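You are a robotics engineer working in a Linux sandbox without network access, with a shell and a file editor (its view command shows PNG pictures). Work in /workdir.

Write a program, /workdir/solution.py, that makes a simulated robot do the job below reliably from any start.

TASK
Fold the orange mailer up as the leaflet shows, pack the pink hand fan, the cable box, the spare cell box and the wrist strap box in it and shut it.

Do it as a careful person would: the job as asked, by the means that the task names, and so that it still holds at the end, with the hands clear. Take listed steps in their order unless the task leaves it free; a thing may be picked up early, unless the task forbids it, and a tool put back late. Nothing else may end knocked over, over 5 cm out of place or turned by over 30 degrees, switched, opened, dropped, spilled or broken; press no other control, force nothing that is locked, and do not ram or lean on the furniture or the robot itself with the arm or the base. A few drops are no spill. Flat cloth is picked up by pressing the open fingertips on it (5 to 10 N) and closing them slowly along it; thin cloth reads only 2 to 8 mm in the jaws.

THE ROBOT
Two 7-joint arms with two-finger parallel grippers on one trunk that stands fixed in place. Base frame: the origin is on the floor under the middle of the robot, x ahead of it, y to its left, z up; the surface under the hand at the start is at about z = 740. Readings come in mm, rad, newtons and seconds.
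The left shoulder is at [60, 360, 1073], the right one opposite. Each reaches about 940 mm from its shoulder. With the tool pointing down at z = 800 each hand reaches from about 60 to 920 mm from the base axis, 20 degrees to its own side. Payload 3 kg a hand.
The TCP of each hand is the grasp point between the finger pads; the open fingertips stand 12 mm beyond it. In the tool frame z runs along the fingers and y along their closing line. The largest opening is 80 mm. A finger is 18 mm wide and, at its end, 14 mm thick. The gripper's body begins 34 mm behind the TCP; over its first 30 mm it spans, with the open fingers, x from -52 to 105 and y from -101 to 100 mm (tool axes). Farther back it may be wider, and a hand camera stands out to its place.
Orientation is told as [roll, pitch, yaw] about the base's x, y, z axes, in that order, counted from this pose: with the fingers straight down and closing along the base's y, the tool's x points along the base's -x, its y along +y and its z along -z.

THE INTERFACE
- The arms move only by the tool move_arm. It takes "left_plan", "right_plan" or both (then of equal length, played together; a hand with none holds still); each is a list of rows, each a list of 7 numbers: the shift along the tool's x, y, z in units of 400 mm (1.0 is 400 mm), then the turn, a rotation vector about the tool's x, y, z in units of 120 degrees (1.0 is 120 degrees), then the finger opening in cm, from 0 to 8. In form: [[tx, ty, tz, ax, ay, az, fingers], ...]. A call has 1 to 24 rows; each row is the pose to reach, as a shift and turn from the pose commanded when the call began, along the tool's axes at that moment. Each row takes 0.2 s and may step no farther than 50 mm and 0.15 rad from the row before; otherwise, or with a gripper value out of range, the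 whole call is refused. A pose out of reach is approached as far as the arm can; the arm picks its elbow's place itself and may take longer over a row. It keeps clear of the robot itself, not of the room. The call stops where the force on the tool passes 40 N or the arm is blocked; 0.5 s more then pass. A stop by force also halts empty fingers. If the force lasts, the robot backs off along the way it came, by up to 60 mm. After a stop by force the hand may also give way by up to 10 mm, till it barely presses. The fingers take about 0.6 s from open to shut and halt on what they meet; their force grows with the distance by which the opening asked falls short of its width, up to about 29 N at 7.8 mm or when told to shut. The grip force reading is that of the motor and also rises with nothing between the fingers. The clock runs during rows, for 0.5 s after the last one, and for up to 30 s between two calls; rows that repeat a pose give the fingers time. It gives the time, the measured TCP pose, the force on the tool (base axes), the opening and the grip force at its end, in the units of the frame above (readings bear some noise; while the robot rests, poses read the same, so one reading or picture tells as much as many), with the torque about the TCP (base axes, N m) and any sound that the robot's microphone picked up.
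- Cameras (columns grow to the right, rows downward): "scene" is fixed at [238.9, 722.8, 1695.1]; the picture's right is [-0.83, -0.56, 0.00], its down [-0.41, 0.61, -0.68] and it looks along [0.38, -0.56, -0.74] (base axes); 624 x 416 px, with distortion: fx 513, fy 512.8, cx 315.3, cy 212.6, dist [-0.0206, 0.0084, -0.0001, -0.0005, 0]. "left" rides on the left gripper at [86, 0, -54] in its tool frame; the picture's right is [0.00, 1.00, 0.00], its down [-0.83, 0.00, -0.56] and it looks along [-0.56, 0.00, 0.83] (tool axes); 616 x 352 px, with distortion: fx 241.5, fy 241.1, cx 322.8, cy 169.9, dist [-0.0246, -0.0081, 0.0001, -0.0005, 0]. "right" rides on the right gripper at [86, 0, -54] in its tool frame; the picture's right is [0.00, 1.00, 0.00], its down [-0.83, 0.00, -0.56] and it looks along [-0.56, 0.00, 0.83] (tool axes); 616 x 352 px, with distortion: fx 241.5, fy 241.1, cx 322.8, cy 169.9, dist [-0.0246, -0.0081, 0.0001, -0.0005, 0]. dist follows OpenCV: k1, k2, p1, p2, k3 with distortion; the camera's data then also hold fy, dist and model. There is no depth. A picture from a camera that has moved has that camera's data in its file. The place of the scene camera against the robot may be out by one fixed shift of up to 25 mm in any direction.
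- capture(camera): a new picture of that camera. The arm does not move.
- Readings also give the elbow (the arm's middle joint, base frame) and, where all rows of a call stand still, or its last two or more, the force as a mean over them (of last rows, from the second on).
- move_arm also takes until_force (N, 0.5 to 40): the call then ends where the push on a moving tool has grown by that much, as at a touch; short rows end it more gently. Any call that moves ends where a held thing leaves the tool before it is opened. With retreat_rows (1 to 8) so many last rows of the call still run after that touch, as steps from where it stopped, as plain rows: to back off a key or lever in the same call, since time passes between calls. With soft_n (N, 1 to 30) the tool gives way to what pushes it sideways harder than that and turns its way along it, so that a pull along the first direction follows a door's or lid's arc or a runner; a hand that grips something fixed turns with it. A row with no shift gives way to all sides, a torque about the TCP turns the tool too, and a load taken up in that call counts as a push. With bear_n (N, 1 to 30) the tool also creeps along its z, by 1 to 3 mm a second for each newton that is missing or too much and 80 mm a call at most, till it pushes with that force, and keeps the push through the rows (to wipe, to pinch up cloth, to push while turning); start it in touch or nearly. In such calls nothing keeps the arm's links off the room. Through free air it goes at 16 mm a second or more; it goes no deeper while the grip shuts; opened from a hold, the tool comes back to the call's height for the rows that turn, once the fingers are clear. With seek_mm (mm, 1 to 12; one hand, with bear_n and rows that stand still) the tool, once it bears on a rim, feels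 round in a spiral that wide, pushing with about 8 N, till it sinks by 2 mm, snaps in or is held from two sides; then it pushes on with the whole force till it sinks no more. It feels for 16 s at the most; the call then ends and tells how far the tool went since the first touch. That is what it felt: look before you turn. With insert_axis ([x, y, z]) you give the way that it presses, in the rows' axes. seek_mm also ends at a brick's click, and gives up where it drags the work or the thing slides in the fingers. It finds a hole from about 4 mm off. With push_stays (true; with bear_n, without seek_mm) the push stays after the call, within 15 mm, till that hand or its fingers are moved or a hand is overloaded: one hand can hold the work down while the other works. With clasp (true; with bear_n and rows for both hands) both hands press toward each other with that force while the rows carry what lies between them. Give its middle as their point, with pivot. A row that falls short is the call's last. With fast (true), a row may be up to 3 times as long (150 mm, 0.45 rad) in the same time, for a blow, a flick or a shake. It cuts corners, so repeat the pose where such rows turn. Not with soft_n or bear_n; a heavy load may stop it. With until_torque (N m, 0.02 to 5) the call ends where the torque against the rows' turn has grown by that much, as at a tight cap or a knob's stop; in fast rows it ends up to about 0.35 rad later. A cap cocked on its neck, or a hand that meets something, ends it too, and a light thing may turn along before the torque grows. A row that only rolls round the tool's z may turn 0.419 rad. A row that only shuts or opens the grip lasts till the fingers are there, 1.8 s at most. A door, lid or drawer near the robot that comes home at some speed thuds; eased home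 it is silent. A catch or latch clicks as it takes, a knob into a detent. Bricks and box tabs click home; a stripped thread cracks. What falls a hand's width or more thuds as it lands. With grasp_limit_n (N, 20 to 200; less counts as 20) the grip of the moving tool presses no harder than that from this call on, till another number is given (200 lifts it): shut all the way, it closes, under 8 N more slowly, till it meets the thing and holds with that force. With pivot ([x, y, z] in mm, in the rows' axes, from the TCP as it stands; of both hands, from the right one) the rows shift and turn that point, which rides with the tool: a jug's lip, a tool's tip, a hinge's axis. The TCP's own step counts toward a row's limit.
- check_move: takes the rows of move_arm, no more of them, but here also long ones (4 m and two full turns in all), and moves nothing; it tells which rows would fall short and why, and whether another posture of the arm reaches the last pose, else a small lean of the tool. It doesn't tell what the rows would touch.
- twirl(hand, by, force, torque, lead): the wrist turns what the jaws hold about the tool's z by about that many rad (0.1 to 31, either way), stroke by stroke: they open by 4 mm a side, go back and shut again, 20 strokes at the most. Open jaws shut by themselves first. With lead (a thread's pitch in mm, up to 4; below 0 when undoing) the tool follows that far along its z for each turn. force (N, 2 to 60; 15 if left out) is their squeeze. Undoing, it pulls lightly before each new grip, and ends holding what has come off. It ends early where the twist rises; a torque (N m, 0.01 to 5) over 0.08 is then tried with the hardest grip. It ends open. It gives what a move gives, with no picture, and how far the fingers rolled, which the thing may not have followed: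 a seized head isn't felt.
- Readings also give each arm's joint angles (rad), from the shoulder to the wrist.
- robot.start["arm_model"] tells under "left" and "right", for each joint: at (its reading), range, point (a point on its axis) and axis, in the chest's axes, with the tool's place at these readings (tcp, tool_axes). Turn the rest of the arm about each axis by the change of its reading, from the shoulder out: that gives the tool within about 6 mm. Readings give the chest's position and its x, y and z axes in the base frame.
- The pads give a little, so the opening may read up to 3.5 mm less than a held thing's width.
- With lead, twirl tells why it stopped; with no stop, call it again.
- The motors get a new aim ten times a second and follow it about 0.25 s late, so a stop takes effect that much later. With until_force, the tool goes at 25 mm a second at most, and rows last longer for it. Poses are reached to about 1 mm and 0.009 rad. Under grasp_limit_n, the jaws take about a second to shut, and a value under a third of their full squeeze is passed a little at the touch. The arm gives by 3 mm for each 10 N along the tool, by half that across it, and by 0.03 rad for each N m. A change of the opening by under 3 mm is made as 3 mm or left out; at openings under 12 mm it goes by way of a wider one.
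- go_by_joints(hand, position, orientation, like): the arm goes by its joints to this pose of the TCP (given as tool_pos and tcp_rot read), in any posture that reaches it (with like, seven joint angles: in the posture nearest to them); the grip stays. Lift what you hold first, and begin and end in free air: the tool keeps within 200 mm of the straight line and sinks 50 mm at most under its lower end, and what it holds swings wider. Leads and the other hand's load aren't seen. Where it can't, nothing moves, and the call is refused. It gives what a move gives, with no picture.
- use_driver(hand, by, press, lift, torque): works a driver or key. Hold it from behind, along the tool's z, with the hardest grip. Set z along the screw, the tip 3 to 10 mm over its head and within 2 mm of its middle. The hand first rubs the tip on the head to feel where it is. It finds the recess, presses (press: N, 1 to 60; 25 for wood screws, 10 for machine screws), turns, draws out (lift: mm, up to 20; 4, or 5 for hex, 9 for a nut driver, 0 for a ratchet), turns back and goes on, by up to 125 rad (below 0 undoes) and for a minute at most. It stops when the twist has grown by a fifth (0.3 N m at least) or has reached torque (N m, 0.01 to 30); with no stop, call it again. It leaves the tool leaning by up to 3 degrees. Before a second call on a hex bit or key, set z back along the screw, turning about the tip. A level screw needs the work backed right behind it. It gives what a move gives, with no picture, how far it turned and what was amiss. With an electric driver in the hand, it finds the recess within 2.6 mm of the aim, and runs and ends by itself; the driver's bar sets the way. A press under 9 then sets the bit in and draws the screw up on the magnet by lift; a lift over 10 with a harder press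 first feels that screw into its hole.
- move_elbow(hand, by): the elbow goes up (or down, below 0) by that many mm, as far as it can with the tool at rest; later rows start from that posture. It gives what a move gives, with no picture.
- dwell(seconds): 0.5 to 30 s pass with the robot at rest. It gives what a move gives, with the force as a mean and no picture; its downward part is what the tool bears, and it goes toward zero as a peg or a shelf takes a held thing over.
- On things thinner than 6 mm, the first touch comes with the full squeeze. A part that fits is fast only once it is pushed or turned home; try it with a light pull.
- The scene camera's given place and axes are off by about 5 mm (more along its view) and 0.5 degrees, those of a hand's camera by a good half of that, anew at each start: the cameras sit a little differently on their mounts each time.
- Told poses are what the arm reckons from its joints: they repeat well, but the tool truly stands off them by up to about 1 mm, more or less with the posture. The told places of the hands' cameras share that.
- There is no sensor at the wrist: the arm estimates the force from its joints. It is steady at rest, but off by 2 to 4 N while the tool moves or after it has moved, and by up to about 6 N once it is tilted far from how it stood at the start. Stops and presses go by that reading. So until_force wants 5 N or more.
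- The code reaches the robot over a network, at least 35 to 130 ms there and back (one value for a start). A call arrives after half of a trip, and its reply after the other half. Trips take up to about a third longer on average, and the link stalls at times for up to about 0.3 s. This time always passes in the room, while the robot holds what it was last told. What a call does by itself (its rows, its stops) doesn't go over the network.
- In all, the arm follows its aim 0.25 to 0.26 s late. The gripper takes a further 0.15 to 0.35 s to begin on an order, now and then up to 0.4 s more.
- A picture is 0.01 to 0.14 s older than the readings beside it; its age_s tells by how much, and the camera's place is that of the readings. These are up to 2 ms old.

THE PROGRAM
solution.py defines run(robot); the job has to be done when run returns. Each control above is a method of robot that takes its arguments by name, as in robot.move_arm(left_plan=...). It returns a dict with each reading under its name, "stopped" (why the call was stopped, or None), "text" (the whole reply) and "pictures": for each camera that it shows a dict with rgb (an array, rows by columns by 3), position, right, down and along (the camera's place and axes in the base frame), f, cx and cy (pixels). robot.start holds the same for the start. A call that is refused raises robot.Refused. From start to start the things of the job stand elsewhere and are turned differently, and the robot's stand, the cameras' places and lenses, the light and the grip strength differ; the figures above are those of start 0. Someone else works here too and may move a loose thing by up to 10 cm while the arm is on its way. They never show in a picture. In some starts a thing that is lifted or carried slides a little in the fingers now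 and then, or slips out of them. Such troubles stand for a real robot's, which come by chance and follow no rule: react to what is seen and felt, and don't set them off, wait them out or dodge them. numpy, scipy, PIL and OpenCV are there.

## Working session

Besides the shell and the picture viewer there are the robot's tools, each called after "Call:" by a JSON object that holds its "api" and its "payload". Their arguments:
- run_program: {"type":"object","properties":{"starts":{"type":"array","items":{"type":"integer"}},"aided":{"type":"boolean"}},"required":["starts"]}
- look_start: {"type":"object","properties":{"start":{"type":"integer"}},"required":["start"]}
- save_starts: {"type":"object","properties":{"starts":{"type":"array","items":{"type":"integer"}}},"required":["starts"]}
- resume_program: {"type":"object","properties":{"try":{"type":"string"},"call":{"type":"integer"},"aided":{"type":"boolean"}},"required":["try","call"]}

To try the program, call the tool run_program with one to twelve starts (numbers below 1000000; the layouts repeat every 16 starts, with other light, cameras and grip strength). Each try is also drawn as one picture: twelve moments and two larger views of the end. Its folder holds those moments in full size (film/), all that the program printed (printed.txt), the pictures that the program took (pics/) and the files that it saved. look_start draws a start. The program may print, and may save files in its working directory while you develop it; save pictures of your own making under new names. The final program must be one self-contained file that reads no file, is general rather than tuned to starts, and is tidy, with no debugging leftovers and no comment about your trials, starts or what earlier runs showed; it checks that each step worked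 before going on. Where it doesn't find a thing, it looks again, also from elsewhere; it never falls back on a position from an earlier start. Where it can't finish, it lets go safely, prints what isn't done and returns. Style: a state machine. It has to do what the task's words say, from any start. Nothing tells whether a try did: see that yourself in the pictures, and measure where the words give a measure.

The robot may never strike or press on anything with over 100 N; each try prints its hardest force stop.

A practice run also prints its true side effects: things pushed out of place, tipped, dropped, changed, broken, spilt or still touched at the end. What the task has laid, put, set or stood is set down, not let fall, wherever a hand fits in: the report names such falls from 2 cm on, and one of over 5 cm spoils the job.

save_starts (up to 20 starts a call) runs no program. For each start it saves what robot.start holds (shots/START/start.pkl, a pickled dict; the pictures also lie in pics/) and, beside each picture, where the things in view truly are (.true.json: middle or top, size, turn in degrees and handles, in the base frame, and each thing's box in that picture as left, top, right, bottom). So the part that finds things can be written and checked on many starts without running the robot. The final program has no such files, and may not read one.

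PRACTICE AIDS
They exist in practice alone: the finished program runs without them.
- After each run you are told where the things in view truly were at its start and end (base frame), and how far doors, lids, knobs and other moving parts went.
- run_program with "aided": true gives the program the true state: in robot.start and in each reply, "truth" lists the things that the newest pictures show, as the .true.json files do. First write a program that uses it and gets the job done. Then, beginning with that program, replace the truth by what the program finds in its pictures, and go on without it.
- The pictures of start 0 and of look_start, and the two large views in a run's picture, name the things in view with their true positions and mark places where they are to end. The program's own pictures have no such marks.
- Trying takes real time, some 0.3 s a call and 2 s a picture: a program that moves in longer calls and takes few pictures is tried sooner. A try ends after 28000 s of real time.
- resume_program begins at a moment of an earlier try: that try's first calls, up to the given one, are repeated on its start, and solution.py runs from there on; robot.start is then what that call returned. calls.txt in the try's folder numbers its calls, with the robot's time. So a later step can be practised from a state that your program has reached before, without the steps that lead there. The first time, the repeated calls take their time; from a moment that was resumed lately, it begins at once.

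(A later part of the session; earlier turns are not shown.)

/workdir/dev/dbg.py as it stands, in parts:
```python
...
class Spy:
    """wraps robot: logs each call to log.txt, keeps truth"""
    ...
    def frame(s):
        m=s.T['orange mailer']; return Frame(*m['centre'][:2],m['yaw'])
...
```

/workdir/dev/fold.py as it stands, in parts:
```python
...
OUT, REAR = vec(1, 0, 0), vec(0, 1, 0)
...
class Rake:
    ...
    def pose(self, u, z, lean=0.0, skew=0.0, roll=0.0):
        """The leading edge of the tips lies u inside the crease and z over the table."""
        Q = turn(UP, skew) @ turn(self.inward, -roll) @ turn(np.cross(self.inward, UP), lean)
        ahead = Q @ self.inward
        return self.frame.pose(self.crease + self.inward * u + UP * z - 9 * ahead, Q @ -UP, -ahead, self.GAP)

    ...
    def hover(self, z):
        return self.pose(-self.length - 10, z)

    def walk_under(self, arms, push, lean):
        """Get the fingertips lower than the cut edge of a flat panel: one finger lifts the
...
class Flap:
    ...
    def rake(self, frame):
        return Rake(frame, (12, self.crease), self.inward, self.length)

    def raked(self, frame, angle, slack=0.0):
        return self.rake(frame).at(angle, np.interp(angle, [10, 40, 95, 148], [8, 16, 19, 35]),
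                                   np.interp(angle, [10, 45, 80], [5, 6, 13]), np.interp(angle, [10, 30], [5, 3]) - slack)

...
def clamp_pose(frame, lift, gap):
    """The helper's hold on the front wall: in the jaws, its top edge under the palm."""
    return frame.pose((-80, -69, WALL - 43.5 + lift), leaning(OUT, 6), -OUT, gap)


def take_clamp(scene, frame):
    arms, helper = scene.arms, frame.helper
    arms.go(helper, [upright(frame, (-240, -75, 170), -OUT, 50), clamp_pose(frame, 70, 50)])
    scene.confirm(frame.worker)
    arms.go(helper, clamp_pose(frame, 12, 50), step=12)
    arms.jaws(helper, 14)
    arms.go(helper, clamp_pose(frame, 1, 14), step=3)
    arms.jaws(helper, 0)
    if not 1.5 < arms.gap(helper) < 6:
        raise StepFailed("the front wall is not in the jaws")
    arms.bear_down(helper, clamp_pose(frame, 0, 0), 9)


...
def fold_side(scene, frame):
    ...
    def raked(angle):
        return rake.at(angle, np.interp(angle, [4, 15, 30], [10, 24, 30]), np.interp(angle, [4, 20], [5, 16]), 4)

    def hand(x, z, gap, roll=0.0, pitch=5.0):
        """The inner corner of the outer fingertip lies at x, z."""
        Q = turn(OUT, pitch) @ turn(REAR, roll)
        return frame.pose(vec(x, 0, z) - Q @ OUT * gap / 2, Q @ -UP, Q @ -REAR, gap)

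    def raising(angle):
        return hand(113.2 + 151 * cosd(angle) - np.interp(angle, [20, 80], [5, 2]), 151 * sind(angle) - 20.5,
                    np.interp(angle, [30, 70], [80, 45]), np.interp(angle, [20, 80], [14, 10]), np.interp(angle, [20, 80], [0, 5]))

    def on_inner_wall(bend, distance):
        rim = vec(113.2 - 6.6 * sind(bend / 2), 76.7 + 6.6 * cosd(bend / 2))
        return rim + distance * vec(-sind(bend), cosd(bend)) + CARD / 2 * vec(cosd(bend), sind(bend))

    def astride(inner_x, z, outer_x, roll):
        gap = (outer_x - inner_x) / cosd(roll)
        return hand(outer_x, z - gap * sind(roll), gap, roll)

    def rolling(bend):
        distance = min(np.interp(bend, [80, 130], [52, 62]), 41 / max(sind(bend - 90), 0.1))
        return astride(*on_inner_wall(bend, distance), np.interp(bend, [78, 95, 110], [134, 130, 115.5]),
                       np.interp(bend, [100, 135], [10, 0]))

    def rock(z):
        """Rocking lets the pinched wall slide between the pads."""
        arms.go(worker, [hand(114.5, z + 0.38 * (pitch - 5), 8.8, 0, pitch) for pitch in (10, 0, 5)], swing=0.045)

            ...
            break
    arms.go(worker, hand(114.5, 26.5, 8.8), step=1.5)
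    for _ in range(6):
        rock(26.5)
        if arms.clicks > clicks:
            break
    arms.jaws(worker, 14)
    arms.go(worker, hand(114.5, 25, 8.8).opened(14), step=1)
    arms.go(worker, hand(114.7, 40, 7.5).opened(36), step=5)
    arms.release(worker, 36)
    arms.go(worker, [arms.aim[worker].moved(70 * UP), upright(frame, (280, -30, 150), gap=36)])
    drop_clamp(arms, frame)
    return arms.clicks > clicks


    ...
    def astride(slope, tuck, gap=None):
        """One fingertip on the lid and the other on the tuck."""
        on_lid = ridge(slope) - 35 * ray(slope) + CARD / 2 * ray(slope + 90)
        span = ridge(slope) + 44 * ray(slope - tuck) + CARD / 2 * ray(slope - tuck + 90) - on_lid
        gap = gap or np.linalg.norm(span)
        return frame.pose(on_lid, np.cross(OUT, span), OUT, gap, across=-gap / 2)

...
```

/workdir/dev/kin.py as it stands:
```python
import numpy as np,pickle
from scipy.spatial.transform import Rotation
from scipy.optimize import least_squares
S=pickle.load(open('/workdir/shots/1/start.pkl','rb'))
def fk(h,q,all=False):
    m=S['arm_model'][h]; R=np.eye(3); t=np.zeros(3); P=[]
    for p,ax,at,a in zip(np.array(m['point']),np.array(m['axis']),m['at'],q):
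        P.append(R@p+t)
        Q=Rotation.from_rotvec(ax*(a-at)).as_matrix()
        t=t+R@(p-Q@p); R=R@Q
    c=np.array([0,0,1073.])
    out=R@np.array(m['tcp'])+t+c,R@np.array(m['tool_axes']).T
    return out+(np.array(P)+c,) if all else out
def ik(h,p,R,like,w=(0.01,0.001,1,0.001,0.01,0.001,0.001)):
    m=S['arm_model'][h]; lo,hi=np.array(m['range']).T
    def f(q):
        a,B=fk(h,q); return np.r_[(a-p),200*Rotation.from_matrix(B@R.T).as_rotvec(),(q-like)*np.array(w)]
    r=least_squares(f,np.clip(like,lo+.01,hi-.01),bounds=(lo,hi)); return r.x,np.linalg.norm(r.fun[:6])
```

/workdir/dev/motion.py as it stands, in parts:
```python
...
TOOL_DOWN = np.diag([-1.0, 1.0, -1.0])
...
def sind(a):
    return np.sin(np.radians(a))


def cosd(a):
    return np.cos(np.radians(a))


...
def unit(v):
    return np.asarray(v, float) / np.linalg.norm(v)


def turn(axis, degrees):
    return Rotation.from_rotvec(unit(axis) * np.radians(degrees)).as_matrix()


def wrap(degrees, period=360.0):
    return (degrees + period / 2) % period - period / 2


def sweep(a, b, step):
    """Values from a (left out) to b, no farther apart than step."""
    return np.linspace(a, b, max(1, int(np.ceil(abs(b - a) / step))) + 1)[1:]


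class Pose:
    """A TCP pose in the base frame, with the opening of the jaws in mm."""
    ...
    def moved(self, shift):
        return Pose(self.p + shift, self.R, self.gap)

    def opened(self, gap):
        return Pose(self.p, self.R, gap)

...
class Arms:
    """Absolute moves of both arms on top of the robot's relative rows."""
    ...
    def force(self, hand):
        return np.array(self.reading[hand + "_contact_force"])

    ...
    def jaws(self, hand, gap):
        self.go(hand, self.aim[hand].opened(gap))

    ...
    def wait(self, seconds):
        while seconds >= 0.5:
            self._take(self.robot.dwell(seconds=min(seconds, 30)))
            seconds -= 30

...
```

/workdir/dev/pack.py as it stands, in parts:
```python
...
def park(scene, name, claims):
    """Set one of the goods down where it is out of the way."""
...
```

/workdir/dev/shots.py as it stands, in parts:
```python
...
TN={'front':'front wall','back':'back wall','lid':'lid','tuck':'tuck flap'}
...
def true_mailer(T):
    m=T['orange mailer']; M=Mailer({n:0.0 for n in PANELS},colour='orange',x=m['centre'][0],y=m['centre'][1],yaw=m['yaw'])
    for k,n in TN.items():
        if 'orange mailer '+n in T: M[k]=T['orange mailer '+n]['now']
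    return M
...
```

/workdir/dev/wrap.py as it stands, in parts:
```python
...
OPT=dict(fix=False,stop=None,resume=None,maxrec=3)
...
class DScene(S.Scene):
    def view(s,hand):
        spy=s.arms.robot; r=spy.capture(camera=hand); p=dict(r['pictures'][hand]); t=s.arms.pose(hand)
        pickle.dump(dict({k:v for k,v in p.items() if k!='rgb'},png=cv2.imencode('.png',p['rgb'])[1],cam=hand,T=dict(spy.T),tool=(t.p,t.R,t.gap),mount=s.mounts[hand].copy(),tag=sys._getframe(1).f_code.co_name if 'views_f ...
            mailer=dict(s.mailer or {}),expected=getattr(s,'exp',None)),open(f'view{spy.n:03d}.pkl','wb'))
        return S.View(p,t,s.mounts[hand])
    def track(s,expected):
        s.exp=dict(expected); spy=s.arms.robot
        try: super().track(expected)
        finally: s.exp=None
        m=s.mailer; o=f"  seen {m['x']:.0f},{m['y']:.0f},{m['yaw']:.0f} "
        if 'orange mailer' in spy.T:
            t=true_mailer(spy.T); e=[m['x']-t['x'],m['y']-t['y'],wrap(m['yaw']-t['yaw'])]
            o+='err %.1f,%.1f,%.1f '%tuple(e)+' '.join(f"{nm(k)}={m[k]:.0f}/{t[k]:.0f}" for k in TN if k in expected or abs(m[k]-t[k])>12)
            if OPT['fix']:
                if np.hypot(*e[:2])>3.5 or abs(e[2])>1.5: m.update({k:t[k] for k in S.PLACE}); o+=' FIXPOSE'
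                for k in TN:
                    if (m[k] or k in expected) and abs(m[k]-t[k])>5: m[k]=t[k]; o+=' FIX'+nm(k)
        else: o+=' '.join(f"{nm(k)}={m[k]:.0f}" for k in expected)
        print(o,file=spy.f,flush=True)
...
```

```bash
cd /workdir/dev; python - <<'E'
p='fold.py'; s=open(p).read()
a=s.index('    take_clamp(scene, frame)\n    angle = scene.mailer["outer"'); b=s.index('    arms.go(worker, hand(114.7, 40')
s=s[:a]+'''    def pressing(gap):
        return hand(114.5, max(25.0, arms.pose(worker).p[2] - TABLE_Z - TIP - 8.5), 8.8).opened(gap)

    take_clamp(scene, frame)
    clamp = arms.aim[frame.helper]
    angle, curl = scene.mailer["outer", frame.side], sum(scene.mailer[name, frame.side] for name in ("rim", "inner"))
    if angle < 15:
        arms.go(worker, rake.hover(40))
        felt = rake.walk_under(arms, push=6, lean=10)
        arms.go(worker, [raked(a).moved(felt) for a in (*sweep(4, 24, 2.5), *sweep(24, 58, 5))])
        arms.wait(2)
        arms.go(worker, [raked(a).moved(felt) for a in sweep(58, 15, 8)] + [rake.pose(-175, 40), rake.pose(-175, 100)])
    if curl < 60:
        arms.go(worker, [hand(285, 100, 80, 14, 0), hand(285, 35, 80, 14, 0)])
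        arms.go(worker, [raising(a) for a in sweep(20, 95, 5)])
        arms.go(worker, [hand(*on_inner_wall(bend, 44), 34, 10) for bend in sweep(15, 88, 7)])
        x, z = on_inner_wall(88, 44)
        arms.go(worker, hand(x, z, 0, 10))
        arms.go(worker, [astride(x + 3 + t * (54 - x), z + 16, x + 3 + t * (131 - x), 10) for t in np.linspace(0, 1, 7)])
        arms.go(worker, [rolling(bend) for bend in sweep(76, 112, 4)])
    else:
        arms.go(worker, [hand(215, 130, 80, 40), hand(200, 48, 80, 40)], step=25)
        arms.go(worker, [hand(114.7 + 64 * cosd(a), max(48, 64 * sind(a)), 80, 40) for a in sweep(30, 90, 6)], step=8)
    arms.go(worker, [rolling(bend) for bend in (*sweep(108, 136, 4), *sweep(136, 156, 2.5))], step=8)
    arms.go(worker, hand(115, 38, 18), step=3)
    clicks = arms.clicks
    for _ in range(12):
        try:
            arms.go(worker, pressing(8.8) if arms.gap(worker) < 10.5 else hand(114.5, 39, 8.8), step=1.5)
            rock()
            if arms.clicks > clicks:
                arms.jaws(worker, 14)
                arms.go(worker, pressing(14), step=1)
                break
        except StepFailed:                   # both hands still hold on, so a jolt has shifted nothing
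            arms.go(frame.helper, clamp, step=2)
'''+s[b:]
s=s.replace('''    def rock(z):
        """Rocking lets the pinched wall slide between the pads."""
''','''    def rock():
        """Rocking lets the pinched wall slide between the pads."""
        z = arms.aim[worker].p[2] - TABLE_Z - TIP
''')
open(p,'w').write(s)
p='wrap.py'; s=open(p).read()
s=s.replace("p=dict(r['pictures'][hand]);","p=dict(r['pictures'][hand]); s.fresh=getattr(s,'fresh',set())|{t['name'] for t in r.get('truth') or []};")
s=s.replace("T=dict(spy.T),","T=dict(spy.T),fresh={t['name'] for t in r.get('truth') or []},")
s=s.replace("s.exp=dict(expected);","s.exp=dict(expected); s.fresh=set();")
s=s.replace("t=true_mailer(spy.T);","t=true_mailer(spy.T); t.update({k:np.nan for k in TN if 'orange mailer '+TN[k] not in s.fresh});")
open(p,'w').write(s)
E
cat > ../solution.py <<'E'
import sys
sys.path.insert(0,'/workdir/dev')
from wrap import run,OPT
OPT.update(fix=True,resume=('058_start24',157))
E
tail -3 ../runs/058_start24/calls.txt; sed -n 155,159p ../runs/058_start24/calls.txt
```

```text
283 541.8 s move_arm
284 541.9 s capture
285 542.0 s capture
155 322.0 s capture
156 322.1 s capture
157 325.3 s go_by_joints
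158 327.9 s move_arm
159 328.0 s capture
```

Call:
{"api": "resume_program", "payload": {"try": "058_start24", "call": 157, "aided": true}}

```text
start 24: the program ran to its end; ended at 672 s after 201 calls; force stops 3, the hardest at 40 N; side effects: none; picture: runs/059_start24/film.png
truly, at the start (base frame, mm): orange mailer middle [449.0, -10.0, 741.0], turned -107.0 degrees; pink hand fan middle [357.0, 358.0, 765.0], turned 38.0 degrees; orange mailer inside top [453.0, -12.0, 743.0], turned -107.0 degrees; cable box middle [349.0, -369.0, 750.0], turned -157.0 degrees; spare cell box middle [522.0, -360.0, 752.0], turned 44.0 degrees; wrist strap box middle [585.0, -467.0, 749.0], turned 107.0 degrees; orange mailer left back ear middle [590.0, 95.0, 741.0], turned to 0.0 degrees (shut 90.0, open 0.0); orange mailer back wall middle [551.0, -41.0, 741.0], turned to -0.0 degrees (shut 90.0, open 0.0); orange mailer left outer wall middle [492.0, 134.0, 741.0], turned to 0.0 degrees (shut 90.0, open 0.0); orange mailer left lid wing middle [690.0, 53.0, 741.0], turned to 0.0 degrees (shut 90.0, open 0.0); orange mailer left wall top middle [504.0, 173.0, 741.0], turned to 0.0 degrees (shut 90.0, open 0.0); orange mailer lid middle [651.0, -71.0, 741.0], turned to -0.0 degrees (shut 90.0, open 0.0); orange mailer left inner wall middle [516.0, 212.0, 741.0], turned to 0.0 degrees (shut 90.0, open 0.0); orange mailer left front ear middle [389.0, 155.0, 741.0], turned to -0.0 degrees (shut 90.0, open 0.0); orange mailer front wall middle [347.0, 20.0, 741.0], turned to 0.0 degrees (shut 90.0, open 0.0); orange mailer right inner wall middle [382.0, -233.0, 741.0], turned to 0.0 degrees (shut 90.0, open 0.0)
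truly, at the end (base frame, mm): orange mailer middle [492.0, -38.0, 741.0], turned -90.0 degrees; pink hand fan middle [520.0, -32.0, 768.0], turned -89.0 degrees; orange mailer inside top [496.0, -38.0, 743.0], turned -90.0 degrees; cable box middle [309.0, -422.0, 750.0], turned -153.0 degrees; spare cell box middle [470.0, 27.0, 755.0], turned -2.0 degrees; wrist strap box middle [585.0, -467.0, 749.0], turned 107.0 degrees; orange mailer right lid wing middle [563.0, -169.0, 885.0], turned to -0.0 degrees (shut 90.0, open 0.0); orange mailer left lid wing middle [563.0, 92.0, 885.0], turned to -1.9 degrees (shut 90.0, open 0.0); orange mailer right wall top middle [492.0, -149.0, 817.0], turned to 82.8 degrees (shut 90.0, open 0.0); orange mailer left wall top middle [491.0, 72.0, 817.0], turned to 80.4 degrees (shut 90.0, open 0.0); orange mailer right outer wall middle [492.0, -152.0, 779.0], turned to 89.7 degrees (shut 90.0, open 0.0); orange mailer left outer wall middle [491.0, 75.0, 779.0], turned to 89.7 degrees (shut 90.0, open 0.0); orange mailer right inner wall middle [492.0, -145.0, 780.0], turned to 96.6 degrees (shut 90.0, open 0.0); orange mailer left inner wall middle [491.0, 68.0, 781.0], turned to 99.0 degrees (shut 90.0, open 0.0); orange mailer tuck flap middle [562.0, -38.0, 985.0], turned to 3.7 degrees (shut 90.0, open 0.0); orange mailer lid middle [563.0, -38.0, 884.0], turned to 0.1 degrees (shut 90.0, open 0.0)
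truly, parts that move: orange mailer left back ear turns from 90 (shut) to 0 (open) degrees: 0 at the start, -24.4 to 135.1 on the way, 89.6 at the end; orange mailer back wall turns from 90 (shut) to 0 (open) degrees: -0 at the start, -0 to 146.3 on the way, 89.2 at the end; orange mailer left outer wall turns from 90 (shut) to 0 (open) degrees: 0 at the start, -0.1 to 90.2 on the way, 89.7 at the end; orange mailer left lid wing turns from 90 (shut) to 0 (open) degrees: 0 at the start, -5.5 to 1.4 on the way, -1.9 at the end; orange mailer left wall top turns from 90 (shut) to 0 (open) degrees: 0 at the start, 0 to 99.3 on the way, 80.4 at the end; orange mailer lid turns from 90 (shut) to 0 (open) degrees: -0 at the start, -0.2 to 7.5 on the way, 0.1 at the end; orange mailer left inner wall turns from 90 (shut) to 0 (open) degrees: 0 at the start, 0 to 109.9 on the way, 99 at the end; orange mailer left front ear turns from 90 (shut) to 0 (open) degrees: -0 at the start, -21.7 to 138.7 on the way, 89.6 at the end
FAIL pack(cable box) a pose was out of reach
FAIL pack(cable box) the fingers have no room at the cable box
FAIL pack(cable box) the fingers have no room at the cable box
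FAIL pack(cable box) the fingers have no room at the cable box
```

```bash
cd /workdir; dev/s; dev/l 2000| grep -E '!|HH|J[124567]=' | cut -c1-180
```

```text
== runs/059_start24
157 lock_side(1) |  seen 492,-37,-90 err 0.3,0.6,0.1 Rfe=81/nan Rbe=77/90 Rout=89/90 Rtop=70/83 Rin=119/96 FIXRbe FIXRtop FIXRin
222 lock_side(-1) |  seen 493,-37,-90 err 1.3,0.7,-0.0 Rtop=70/83 Rin=119/97 Lfe=81/nan Lbe=80/90 Lout=91/90 Ltop=75/80 Lin=106/99 FIXRbe FIXRtop FIXRin FIXLbe FIXLin
281 pack(hand fan) |  seen 493,-37,-90 err 1.1,1.1,-0.1 Rbe=76/90 Rtop=70/83 Rin=119/97 Ltop=66/80 Lin=123/99 FIXRbe FIXRtop FIXRin FIXLbe FIXLtop FIXLin
300 stow_fan(hand fan) |  seen 493,-37,-90 err 1.1,1.0,-0.0 Rbe=77/90 Rtop=70/83 Rin=120/97 Ltop=68/80 Lin=121/99 FIXRbe FIXRtop FIXRin FIXLbe FIXLtop FIXLin
310 pack(spare cell box) |  seen 493,-37,-90 err 1.2,1.2,-0.0 Rbe=76/90 Rtop=70/83 Rin=120/97 Ltop=68/80 Lin=121/99 FIXRbe FIXRtop FIXRin FIXLbe FIXLtop FIXLin
328 pack(cable box) |FAIL pack(cable box): a pose was out of reach |331 recover |  seen 493,-37,-90 err 1.2,1.1,-0.0 Rbe=75/90 Rtop=70/83 Rin=120/97 Ltop=68/80 Lin=121/99 FIXRbe FIXRtop FIXRin FIXLbe 
340 pack(cable box) |FAIL pack(cable box): the fingers have no room at the cable box |342 recover |  seen 493,-37,-90 err 1.1,1.1,-0.1 Rbe=76/90 Rtop=70/83 Rin=120/97 Ltop=68/80 Lin=121/99 FIXRbe FIXR
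350 pack(cable box) |FAIL pack(cable box): the fingers have no room at the cable box |350 recover |  seen 493,-37,-90 err 1.3,1.2,0.0 Rtop=70/83 Rin=119/97 Ltop=67/80 Lin=122/99 FIXRbe FIXRtop FIXRin 
358 pack(cable box) |FAIL pack(cable box): the fingers have no room at the cable box |

175  r[49.6,-2.2,100.3]F[1,-2,4]g34 B=80 Rbe=97 Rin=17 Rtop=68 HH2:wrist/body
179  r[100.9,-2.8,50.3]F[0,1,-1]g28 Rbe=91 Rin=89 Rtop=67 !stopped in row 15 (right hand): the held thing left the tool; the commanded pose is now the measured one
195  r[109.7,-0.0,47.4]F[0,0,0]g9 Rin=113 Rtop=67 !stopped in row 5 (right hand): the force on the tool passed its limit at 40 N (the readings are from after the stop); the command
198  r[109.6,-0.6,47.3]F[-2,1,0]g9 Rin=112 Rtop=68 !stopped in row 5 (right hand): the force on the tool passed its limit at 40 N (the readings are from after the stop); the comman
205  r[109.5,2.4,46.3]F[0,0,1]g10 Rin=100 Rtop=80 !heard: click,click  !stopped in row 5 (right hand): the force on the tool passed its limit at 40 N (the readings are from after t
240  l[-50.4,-1.3,99.8]F[1,2,5]g33 Lbe=90 Lfe=90 Lin=12 Lout=90 Ltop=74 HH4:body/wrist
270  l[-111.6,-0.9,51.4]F[1,1,0]g36 M[492,-38,741]-90t0 Lin=99 Ltop=80 !heard: click,click
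282  l[-390.0,-146.9,109.8]F[1,1,0]g50  lJ4=3.03
284  l[-390.8,-147.2,78.1]F[1,0,1]g50  lJ3=1.22 lJ4=3.03
329  r[332.5,-140.6,109.7]F[0,0,0]g64  rJ4=3.03
331  r[330.4,-140.3,69.0]F[1,-1,0]g64  rJ3=-1.61 rJ4=3.03 !right hand out of reach,approached as far as the arm can: row 4 (row 4: joint 4 at its end (1 is at the shoulder); short 
334  r[330.6,-140.4,68.8]F[1,-1,-1]g64  rJ3=-1.62 rJ4=3.03
335  r[331.2,-140.6,124.1]F[-1,0,-1]g64  rJ4=3.01
341  r[329.6,-141.5,110.4]F[0,0,2]g64  rJ4=3.03
345  r[329.1,-141.3,110.4]F[-1,0,1]g64  rJ4=3.03
346  r[328.9,-141.8,165.3]F[-1,0,-1]g64  rJ4=3.02
```

```bash
cd /workdir; dev/l 2000| awk '($1>=177 && $1<=212)||($1>=243 && $1<=272)' | cut -c1-105; cd dev; python - <<'E'
from kin import *
from motion import *
for z in (760,850,1000):
  o=[]
  for lean in (0,12,24,35):
    for r in range(420,150,-5):
        R=turn((0,1,0),lean)@TOOL_DOWN; q,e=ik('right',np.array([60+r,-360,z]),R,np.array([0,0,0,2.7,0,0.3,0]),w=(1,0.001,30,0.001,1,0.001,0.001))
        if e>1: o.append((lean,r+5,round(r+5+210*sind(lean)),round(q[3],2),round(q[5],2))); break
  print(z,np.array(o).tolist())
E
```

```text
177  r[96.9,-2.9,105.5]F[0,1,0]g78 Rbe=88 Rin=16 Rout=83 Rtop=65
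178  r[84.9,-2.6,68.2]F[1,1,3]g63 B=82 Rbe=94 Rin=41 Rout=90 Rtop=70
179  r[100.9,-2.8,50.3]F[0,1,-1]g28 Rbe=91 Rin=89 Rtop=67 !stopped in row 15 (right hand): the held thing
180  l[-82.9,-68.6,44.6]F[-2,-1,21]g3 r[100.4,-2.4,50.1]F[0,0,1]g28 B=83
181  r[105.2,-1.7,50.4]F[-1,0,-1]g18 Rin=99 Rtop=68
182  r[109.6,-1.6,50.8]F[-2,1,0]g9 Rin=111
183  r[109.8,-2.6,52.2]F[1,-1,3]g9 M[493,-38,743]-89t1 Rin=113 Rtop=67
184  r[109.5,-1.4,50.9]F[3,-3,16]g9 M[493,-38,741]-89t0 Rin=114 Rtop=66
185  r[109.4,-1.0,49.9]F[2,-1,13]g9 
186  r[109.4,-1.0,49.9]F[1,-3,18]g9 Rin=115 Rtop=65
187  r[109.8,-0.7,48.8]F[1,0,13]g9 
188  r[109.8,-0.7,48.8]F[1,-3,18]g9 
189  r[109.8,-0.5,47.8]F[2,0,14]g9 Rin=116 Rtop=64
190  r[109.8,-0.5,47.8]F[2,-1,17]g9 
191  r[109.6,-0.3,47.3]F[1,-1,18]g9 
192  r[109.6,-0.3,47.3]F[1,-1,19]g9 
193  r[109.5,-0.2,47.0]F[3,0,18]g9 Rin=115 Rtop=65
194  r[109.6,-0.1,47.0]F[0,3,12]g9 
195  r[109.7,-0.0,47.4]F[0,0,0]g9 Rin=113 Rtop=67 !stopped in row 5 (right hand): the force on the tool p
196  l[-83.0,-68.3,44.1]F[4,1,19]g3 
197  r[109.6,-0.3,47.1]F[3,-2,22]g9 
198  r[109.6,-0.6,47.3]F[-2,1,0]g9 Rin=112 Rtop=68 !stopped in row 5 (right hand): the force on the tool 
199  l[-83.1,-68.5,44.1]F[-1,0,20]g3 
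200  r[109.6,-0.6,47.1]F[3,0,23]g9 
201  r[109.6,-0.3,46.5]F[3,1,23]g9 
202  r[109.6,-0.3,46.6]F[3,0,21]g9 Rin=110 Rtop=70
203  r[109.6,2.3,46.2]F[0,3,20]g9 M[493,-38,741]-90t0 Rbe=90 Rin=104 Rtop=76
204  r[109.7,2.3,46.2]F[0,3,20]g9 
205  r[109.5,2.4,46.3]F[0,0,1]g10 Rin=100 Rtop=80 !heard: click,click  !stopped in row 5 (right hand): th
206  l[-82.2,-70.0,44.1]F[1,2,19]g3 
207  r[109.5,2.1,46.2]F[2,1,17]g9 
208  r[109.6,2.1,45.4]F[2,5,17]g10 Rin=99 Rtop=82
209  r[109.7,1.6,45.7]F[0,-1,0]g14 Rtop=81
210  r[108.4,2.9,45.5]F[1,4,17]g14 Rin=97 Rtop=83
211  r[110.9,-0.5,52.2]F[-1,0,-1]g36 
212  r[110.8,-0.4,52.1]F[-1,0,-1]g36 
243  l[-86.1,-1.5,68.3]F[-1,2,4]g62 Lin=18 Lout=88 Ltop=93
244  l[-100.9,-1.6,49.4]F[5,1,2]g28 Lin=57 Lout=90 Ltop=99
245  l[-104.2,-0.5,49.3]F[10,0,1]g21 M[491,-38,741]-90t0 Lin=68 Lout=89 Ltop=96
246  l[-109.6,-1.4,52.2]F[6,-1,3]g10 M[492,-38,741]-90t0 Lin=109 Ltop=69
247  l[-109.8,-1.2,50.9]F[6,1,1]g10 
248  l[-109.5,-0.4,47.6]F[2,-1,15]g10 
249  l[-109.8,1.3,47.3]F[3,5,11]g10 
250  l[-109.8,1.4,47.2]F[1,2,21]g10 
251  l[-109.6,3.0,47.3]F[1,2,19]g10 M[491,-38,741]-90t0 
252  l[-109.6,3.0,47.3]F[1,2,20]g10 
253  l[-109.5,5.4,47.3]F[1,5,17]g10 M[491,-38,741]-89t0 
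254  l[-109.6,5.4,47.3]F[1,5,18]g10 
255  l[-109.6,5.0,47.2]F[2,6,16]g10 
256  l[-109.6,5.0,47.2]F[1,5,17]g10 
257  l[-109.6,5.3,47.3]F[1,7,18]g10 
258  l[-109.6,5.3,47.3]F[0,6,18]g10 
259  l[-109.7,5.2,47.3]F[0,5,20]g10 
260  l[-109.7,5.2,47.3]F[-1,4,21]g10 
261  l[-108.7,5.1,47.3]F[1,4,19]g10 M[491,-37,741]-89t0 
262  l[-108.7,5.1,47.3]F[1,3,19]g10 
263  l[-108.7,5.2,47.3]F[-1,4,21]g10 
264  l[-108.7,5.2,47.3]F[-1,4,22]g10 
265  l[-108.7,5.0,47.3]F[-1,3,20]g10 
266  l[-108.7,5.0,47.3]F[-1,3,21]g10 
267  l[-108.8,5.1,47.3]F[1,7,19]g10 
268  l[-108.8,5.1,47.3]F[1,6,19]g10 
269  l[-108.8,5.0,47.3]F[-3,4,19]g10 Lin=110
270  l[-111.6,-0.9,51.4]F[1,1,0]g36 M[492,-38,741]-90t0 Lin=99 Ltop=80 !heard: click,click
271  l[-111.5,-0.9,51.7]F[1,1,0]g36 
272  l[-112.0,-1.1,51.9]F[2,0,1]g36 
760 [[0.0, 275.0, 275.0, 3.04, -0.14], [12.0, 235.0, 279.0, 3.04, 0.14], [24.0, 190.0, 275.0, 3.04, 0.37]]
850 [[0.0, 300.0, 300.0, 3.04, 0.32], [12.0, 255.0, 299.0, 3.04, 0.59], [24.0, 210.0, 295.0, 3.04, 0.81], [35.0, 165.0, 285.0, 3.04, 0.99]]
1000 [[0.0, 255.0, 255.0, 3.04, 1.07], [12.0, 195.0, 239.0, 3.04, 1.38]]
```

```bash
cd /workdir
cat > solution.py <<'E'
import sys
sys.path.insert(0,'/workdir/dev')
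from wrap import *
from fold import *
def run(robot):
    spy=Spy(robot); arms=Arms(spy); d=pickle.load(open('/workdir/runs/058_start24/state157.pkl','rb')); frame=d['scene']['mailer'].frame(1); w,h='right','left'
    t=clamp_pose(frame,0,0); arms.aim[h]=t.moved((0.37*np.r_[unit(SHOULDER[h]-t.p[:2]),0]-UP)*9)
    def hand(x, z, gap, roll=0.0, pitch=5.0):
        Q = turn(OUT, pitch) @ turn(REAR, roll)
        return frame.pose(vec(x, 0, z) - Q @ OUT * gap / 2, Q @ -UP, Q @ -REAR, gap)
    arms.aim[w]=hand(115,38,18)
    def go(tag,p,**k):
        arms.go(w,p,**k); spy.capture(camera=w); T=lambda n: spy.T['orange mailer '+n]['now']
        print(tag,'z%.1f F%.0f g%.2f gf%.0f'%(arms.pose(w).p[2]-752,arms.force(w)[2],arms.gap(w),arms.reading[w+'_grasp_force']),T('right outer wall'),T('right wall top'),T('right inner wall'),T('back wall'),arms.clicks,file=spy.f,flush=True)
    go('# low',hand(115,36,18),step=2)
    go('# pinch',[hand(114.7,36,9.4)]*4,step=2)
    for z in (32,29,26): go('# press',[hand(114.7,z,9.4)]*3,step=1.5)
    for k in range(2): go('# twist',[Pose(arms.aim[w].p,arms.aim[w].R@turn((0,1,0),a),9.4) for a in (2.5,-2.5,0)],swing=0.03)
E
```

```text
(no output)
```

Call:
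{"api": "resume_program", "payload": {"try": "059_start24", "call": 181, "aided": true}}

```text
start 24: the program crashed; ended at 376 s after 2 calls; force stops 0; side effects: sample box front is still touched; sample box right side is still touched; sample box right inner is still touched; picture: runs/060_start24/film.png
truly, at the start (base frame, mm): orange mailer middle [449.0, -10.0, 741.0], turned -107.0 degrees; pink hand fan middle [357.0, 358.0, 765.0], turned 38.0 degrees; orange mailer inside top [453.0, -12.0, 743.0], turned -107.0 degrees; cable box middle [349.0, -369.0, 750.0], turned -157.0 degrees; spare cell box middle [522.0, -360.0, 752.0], turned 44.0 degrees; wrist strap box middle [585.0, -467.0, 749.0], turned 107.0 degrees; orange mailer left back ear middle [590.0, 95.0, 741.0], turned to 0.0 degrees (shut 90.0, open 0.0); orange mailer back wall middle [551.0, -41.0, 741.0], turned to -0.0 degrees (shut 90.0, open 0.0); orange mailer left outer wall middle [492.0, 134.0, 741.0], turned to 0.0 degrees (shut 90.0, open 0.0); orange mailer left lid wing middle [690.0, 53.0, 741.0], turned to 0.0 degrees (shut 90.0, open 0.0); orange mailer left wall top middle [504.0, 173.0, 741.0], turned to 0.0 degrees (shut 90.0, open 0.0); orange mailer lid middle [651.0, -71.0, 741.0], turned to -0.0 degrees (shut 90.0, open 0.0); orange mailer left inner wall middle [516.0, 212.0, 741.0], turned to 0.0 degrees (shut 90.0, open 0.0); orange mailer left front ear middle [389.0, 155.0, 741.0], turned to -0.0 degrees (shut 90.0, open 0.0); orange mailer front wall middle [347.0, 20.0, 741.0], turned to 0.0 degrees (shut 90.0, open 0.0); orange mailer right inner wall middle [382.0, -233.0, 741.0], turned to 0.0 degrees (shut 90.0, open 0.0)
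truly, at the end (base frame, mm): orange mailer middle [493.0, -38.0, 741.0], turned -89.0 degrees; pink hand fan middle [357.0, 358.0, 765.0], turned 38.0 degrees; orange mailer inside top [497.0, -38.0, 743.0], turned -89.0 degrees; cable box middle [349.0, -369.0, 750.0], turned -157.0 degrees; spare cell box middle [666.0, -376.0, 752.0], turned 44.0 degrees; wrist strap box middle [585.0, -467.0, 749.0], turned 107.0 degrees; orange mailer right inner wall middle [495.0, -137.0, 783.0], turned to 99.2 degrees (shut 90.0, open 0.0); orange mailer right outer wall middle [495.0, -151.0, 779.0], turned to 89.5 degrees (shut 90.0, open 0.0); orange mailer right wall top middle [495.0, -148.0, 818.0], turned to 68.6 degrees (shut 90.0, open 0.0); orange mailer right front ear middle [457.0, -148.0, 778.0], turned to 89.6 degrees (shut 90.0, open 0.0); orange mailer right back ear middle [537.0, -147.0, 781.0], turned to 89.9 degrees (shut 90.0, open 0.0); orange mailer left front ear middle [453.0, 77.0, 778.0], turned to 80.1 degrees (shut 90.0, open 0.0); orange mailer front wall middle [424.0, -39.0, 779.0], turned to 89.7 degrees (shut 90.0, open 0.0); orange mailer left outer wall middle [491.0, 113.0, 742.0], turned to 0.0 degrees (shut 90.0, open 0.0); orange mailer left back ear middle [534.0, 79.0, 781.0], turned to 78.0 degrees (shut 90.0, open 0.0); orange mailer right lid wing middle [580.0, -167.0, 884.0], turned to -0.0 degrees (shut 90.0, open 0.0)
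truly, parts that move: orange mailer left back ear turns from 90 (shut) to 0 (open) degrees: 0 at the start, 0 to 78.1 on the way, 78 at the end; orange mailer back wall turns from 90 (shut) to 0 (open) degrees: -0 at the start, -0 to 82.7 on the way, 82.7 at the end; orange mailer left outer wall turns from 90 (shut) to 0 (open) degrees: 0 at the start, 0 to 0 on the way, 0 at the end; orange mailer left lid wing turns from 90 (shut) to 0 (open) degrees: 0 at the start, -1.9 to 0 on the way, -1.9 at the end; orange mailer left wall top turns from 90 (shut) to 0 (open) degrees: 0 at the start, 0 to 0.2 on the way, 0.2 at the end; orange mailer lid turns from 90 (shut) to 0 (open) degrees: -0 at the start, -0 to 0.8 on the way, 0.8 at the end; orange mailer left inner wall turns from 90 (shut) to 0 (open) degrees: 0 at the start, 0 to 0 on the way, 0 at the end; orange mailer left front ear turns from 90 (shut) to 0 (open) degrees: -0 at the start, -0 to 80.1 on the way, 80.1 at the end
Traceback (most recent call last):
  File "solution.py", line 15, in run
    go('# low',hand(115,36,18),step=2)
    ~~^^^^^^^^^^^^^^^^^^^^^^^^^^^^^^^^
  File "solution.py", line 14, in go
    print(tag,'z%.1f F%.0f g%.2f gf%.0f'%(arms.pose(w).p[2]-752,arms.force(w)[2],arms.gap(w),arms.reading[w+'_grasp_force']),T('right outer wall'),T('right wall top'),T('right inner wall'),T('back wall'),arms.clicks,file=spy.f,flush=True)
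                                                                                                                                                                                             ~^^^^^^^^^^^^^
  File "solution.py", line 13, in <lambda>
    arms.go(w,p,**k); spy.capture(camera=w); T=lambda n: spy.T['orange mailer '+n]['now']
                                                         ~~~~~^^^^^^^^^^^^^^^^^^^^
KeyError: 'orange mailer back wall'
```

```bash
cd /workdir; dev/l | grep -E '^#|!' | cut -c1-150
```

```text
(no output)
```

```bash
cd /workdir; sed -i "s/spy.T\['orange mailer '+n\]\['now'\]/spy.T.get('orange mailer '+n,{}).get('now')/" solution.py
```

```text
(no output)
```

Call:
{"api": "resume_program", "payload": {"try": "059_start24", "call": 181, "aided": true}}

```text
start 24: the program ran to its end; ended at 387 s after 14 calls; force stops 0; side effects: sample box front is still touched; sample box right side is still touched; sample box right inner is still touched; sample box right roll is still touched; picture: runs/061_start24/film.png
truly, at the start (base frame, mm): orange mailer middle [449.0, -10.0, 741.0], turned -107.0 degrees; pink hand fan middle [357.0, 358.0, 765.0], turned 38.0 degrees; orange mailer inside top [453.0, -12.0, 743.0], turned -107.0 degrees; cable box middle [349.0, -369.0, 750.0], turned -157.0 degrees; spare cell box middle [522.0, -360.0, 752.0], turned 44.0 degrees; wrist strap box middle [585.0, -467.0, 749.0], turned 107.0 degrees; orange mailer left back ear middle [590.0, 95.0, 741.0], turned to 0.0 degrees (shut 90.0, open 0.0); orange mailer back wall middle [551.0, -41.0, 741.0], turned to -0.0 degrees (shut 90.0, open 0.0); orange mailer left outer wall middle [492.0, 134.0, 741.0],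 turned to 0.0 degrees (shut 90.0, open 0.0); orange mailer left lid wing middle [690.0, 53.0, 741.0], turned to 0.0 degrees (shut 90.0, open 0.0); orange mailer left wall top middle [504.0, 173.0, 741.0], turned to 0.0 degrees (shut 90.0, open 0.0); orange mailer lid middle [651.0, -71.0, 741.0], turned to -0.0 degrees (shut 90.0, open 0.0); orange mailer left inner wall middle [516.0, 212.0, 741.0], turned to 0.0 degrees (shut 90.0, open 0.0); orange mailer left front ear middle [389.0, 155.0, 741.0], turned to -0.0 degrees (shut 90.0, open 0.0); orange mailer front wall middle [347.0, 20.0, 741.0], turned to 0.0 degrees (shut 90.0, open 0.0); orange mailer right inner wall middle [382.0, -233.0, 741.0], turned to 0.0 degrees (shut 90.0, open 0.0)
truly, at the end (base frame, mm): orange mailer middle [493.0, -38.0, 741.0], turned -89.0 degrees; pink hand fan middle [357.0, 358.0, 765.0], turned 38.0 degrees; cable box middle [349.0, -369.0, 750.0], turned -157.0 degrees; spare cell box middle [666.0, -376.0, 752.0], turned 44.0 degrees; wrist strap box middle [585.0, -467.0, 749.0], turned 107.0 degrees; orange mailer right inner wall middle [495.0, -144.0, 780.0], turned to 95.5 degrees (shut 90.0, open 0.0); orange mailer right outer wall middle [495.0, -151.0, 779.0], turned to 89.9 degrees (shut 90.0, open 0.0); orange mailer right wall top middle [495.0, -147.0, 817.0], turned to 84.5 degrees (shut 90.0, open 0.0); orange mailer right front ear middle [457.0, -148.0, 778.0], turned to 89.6 degrees (shut 90.0, open 0.0); orange mailer left front ear middle [453.0, 77.0, 778.0], turned to 80.1 degrees (shut 90.0, open 0.0); orange mailer front wall middle [424.0, -39.0, 779.0], turned to 89.5 degrees (shut 90.0, open 0.0); orange mailer left outer wall middle [491.0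, 113.0, 742.0], turned to 0.0 degrees (shut 90.0, open 0.0); orange mailer left back ear middle [531.0, 79.0, 779.0], turned to 78.0 degrees (shut 90.0, open 0.0); orange mailer back wall middle [564.0, -37.0, 779.0], turned to 87.9 degrees (shut 90.0, open 0.0); orange mailer left wall top middle [491.0, 154.0, 742.0], turned to 0.2 degrees (shut 90.0, open 0.0); orange mailer lid middle [567.0, -37.0, 884.0], turned to 0.6 degrees (shut 90.0, open 0.0)
truly, parts that move: orange mailer left back ear turns from 90 (shut) to 0 (open) degrees: 0 at the start, 0 to 78 on the way, 78 at the end; orange mailer back wall turns from 90 (shut) to 0 (open) degrees: -0 at the start, -0 to 87.9 on the way, 87.9 at the end; orange mailer left outer wall turns from 90 (shut) to 0 (open) degrees: 0 at the start, 0 to 0 on the way, 0 at the end; orange mailer left lid wing turns from 90 (shut) to 0 (open) degrees: 0 at the start, 0 to 0 on the way, 0 at the end; orange mailer left wall top turns from 90 (shut) to 0 (open) degrees: 0 at the start, 0 to 0.2 on the way, 0.2 at the end; orange mailer lid turns from 90 (shut) to 0 (open) degrees: -0 at the start, -0 to 0.7 on the way, 0.6 at the end; orange mailer left inner wall turns from 90 (shut) to 0 (open) degrees: 0 at the start, 0 to 0 on the way, 0 at the end; orange mailer left front ear turns from 90 (shut) to 0 (open) degrees: -0 at the start, -0 to 80.1 on the way, 80.1 at the end
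```

```bash
cd /workdir; dev/l | grep -E '^#|!' | cut -c1-150
```

```text
# low z37.9 F2 g18.40 gf3 89.5 68.6 99.2 83.1 0
# pinch z37.6 F2 g10.00 gf4 90.1 68.9 110.0 83.4 0
# press z34.9 F7 g9.60 gf3 90.1 69.1 110.6 83.7 0
# press z34.6 F13 g10.00 gf4 90.1 71.6 107.7 83.8 0
# press z34.3 F19 g10.20 gf5 90.0 77.1 102.2 84.1 0
11  r[109.0,-0.7,45.7]F[2,0,18]g10 B=88 Rin=97 Rtop=82 !heard: click,click
# twist z33.7 F18 g10.00 gf5 90.2 82.3 97.4 87.8 2
# twist z33.4 F17 g10.00 gf4 89.9 84.5 95.5 87.9 2
```

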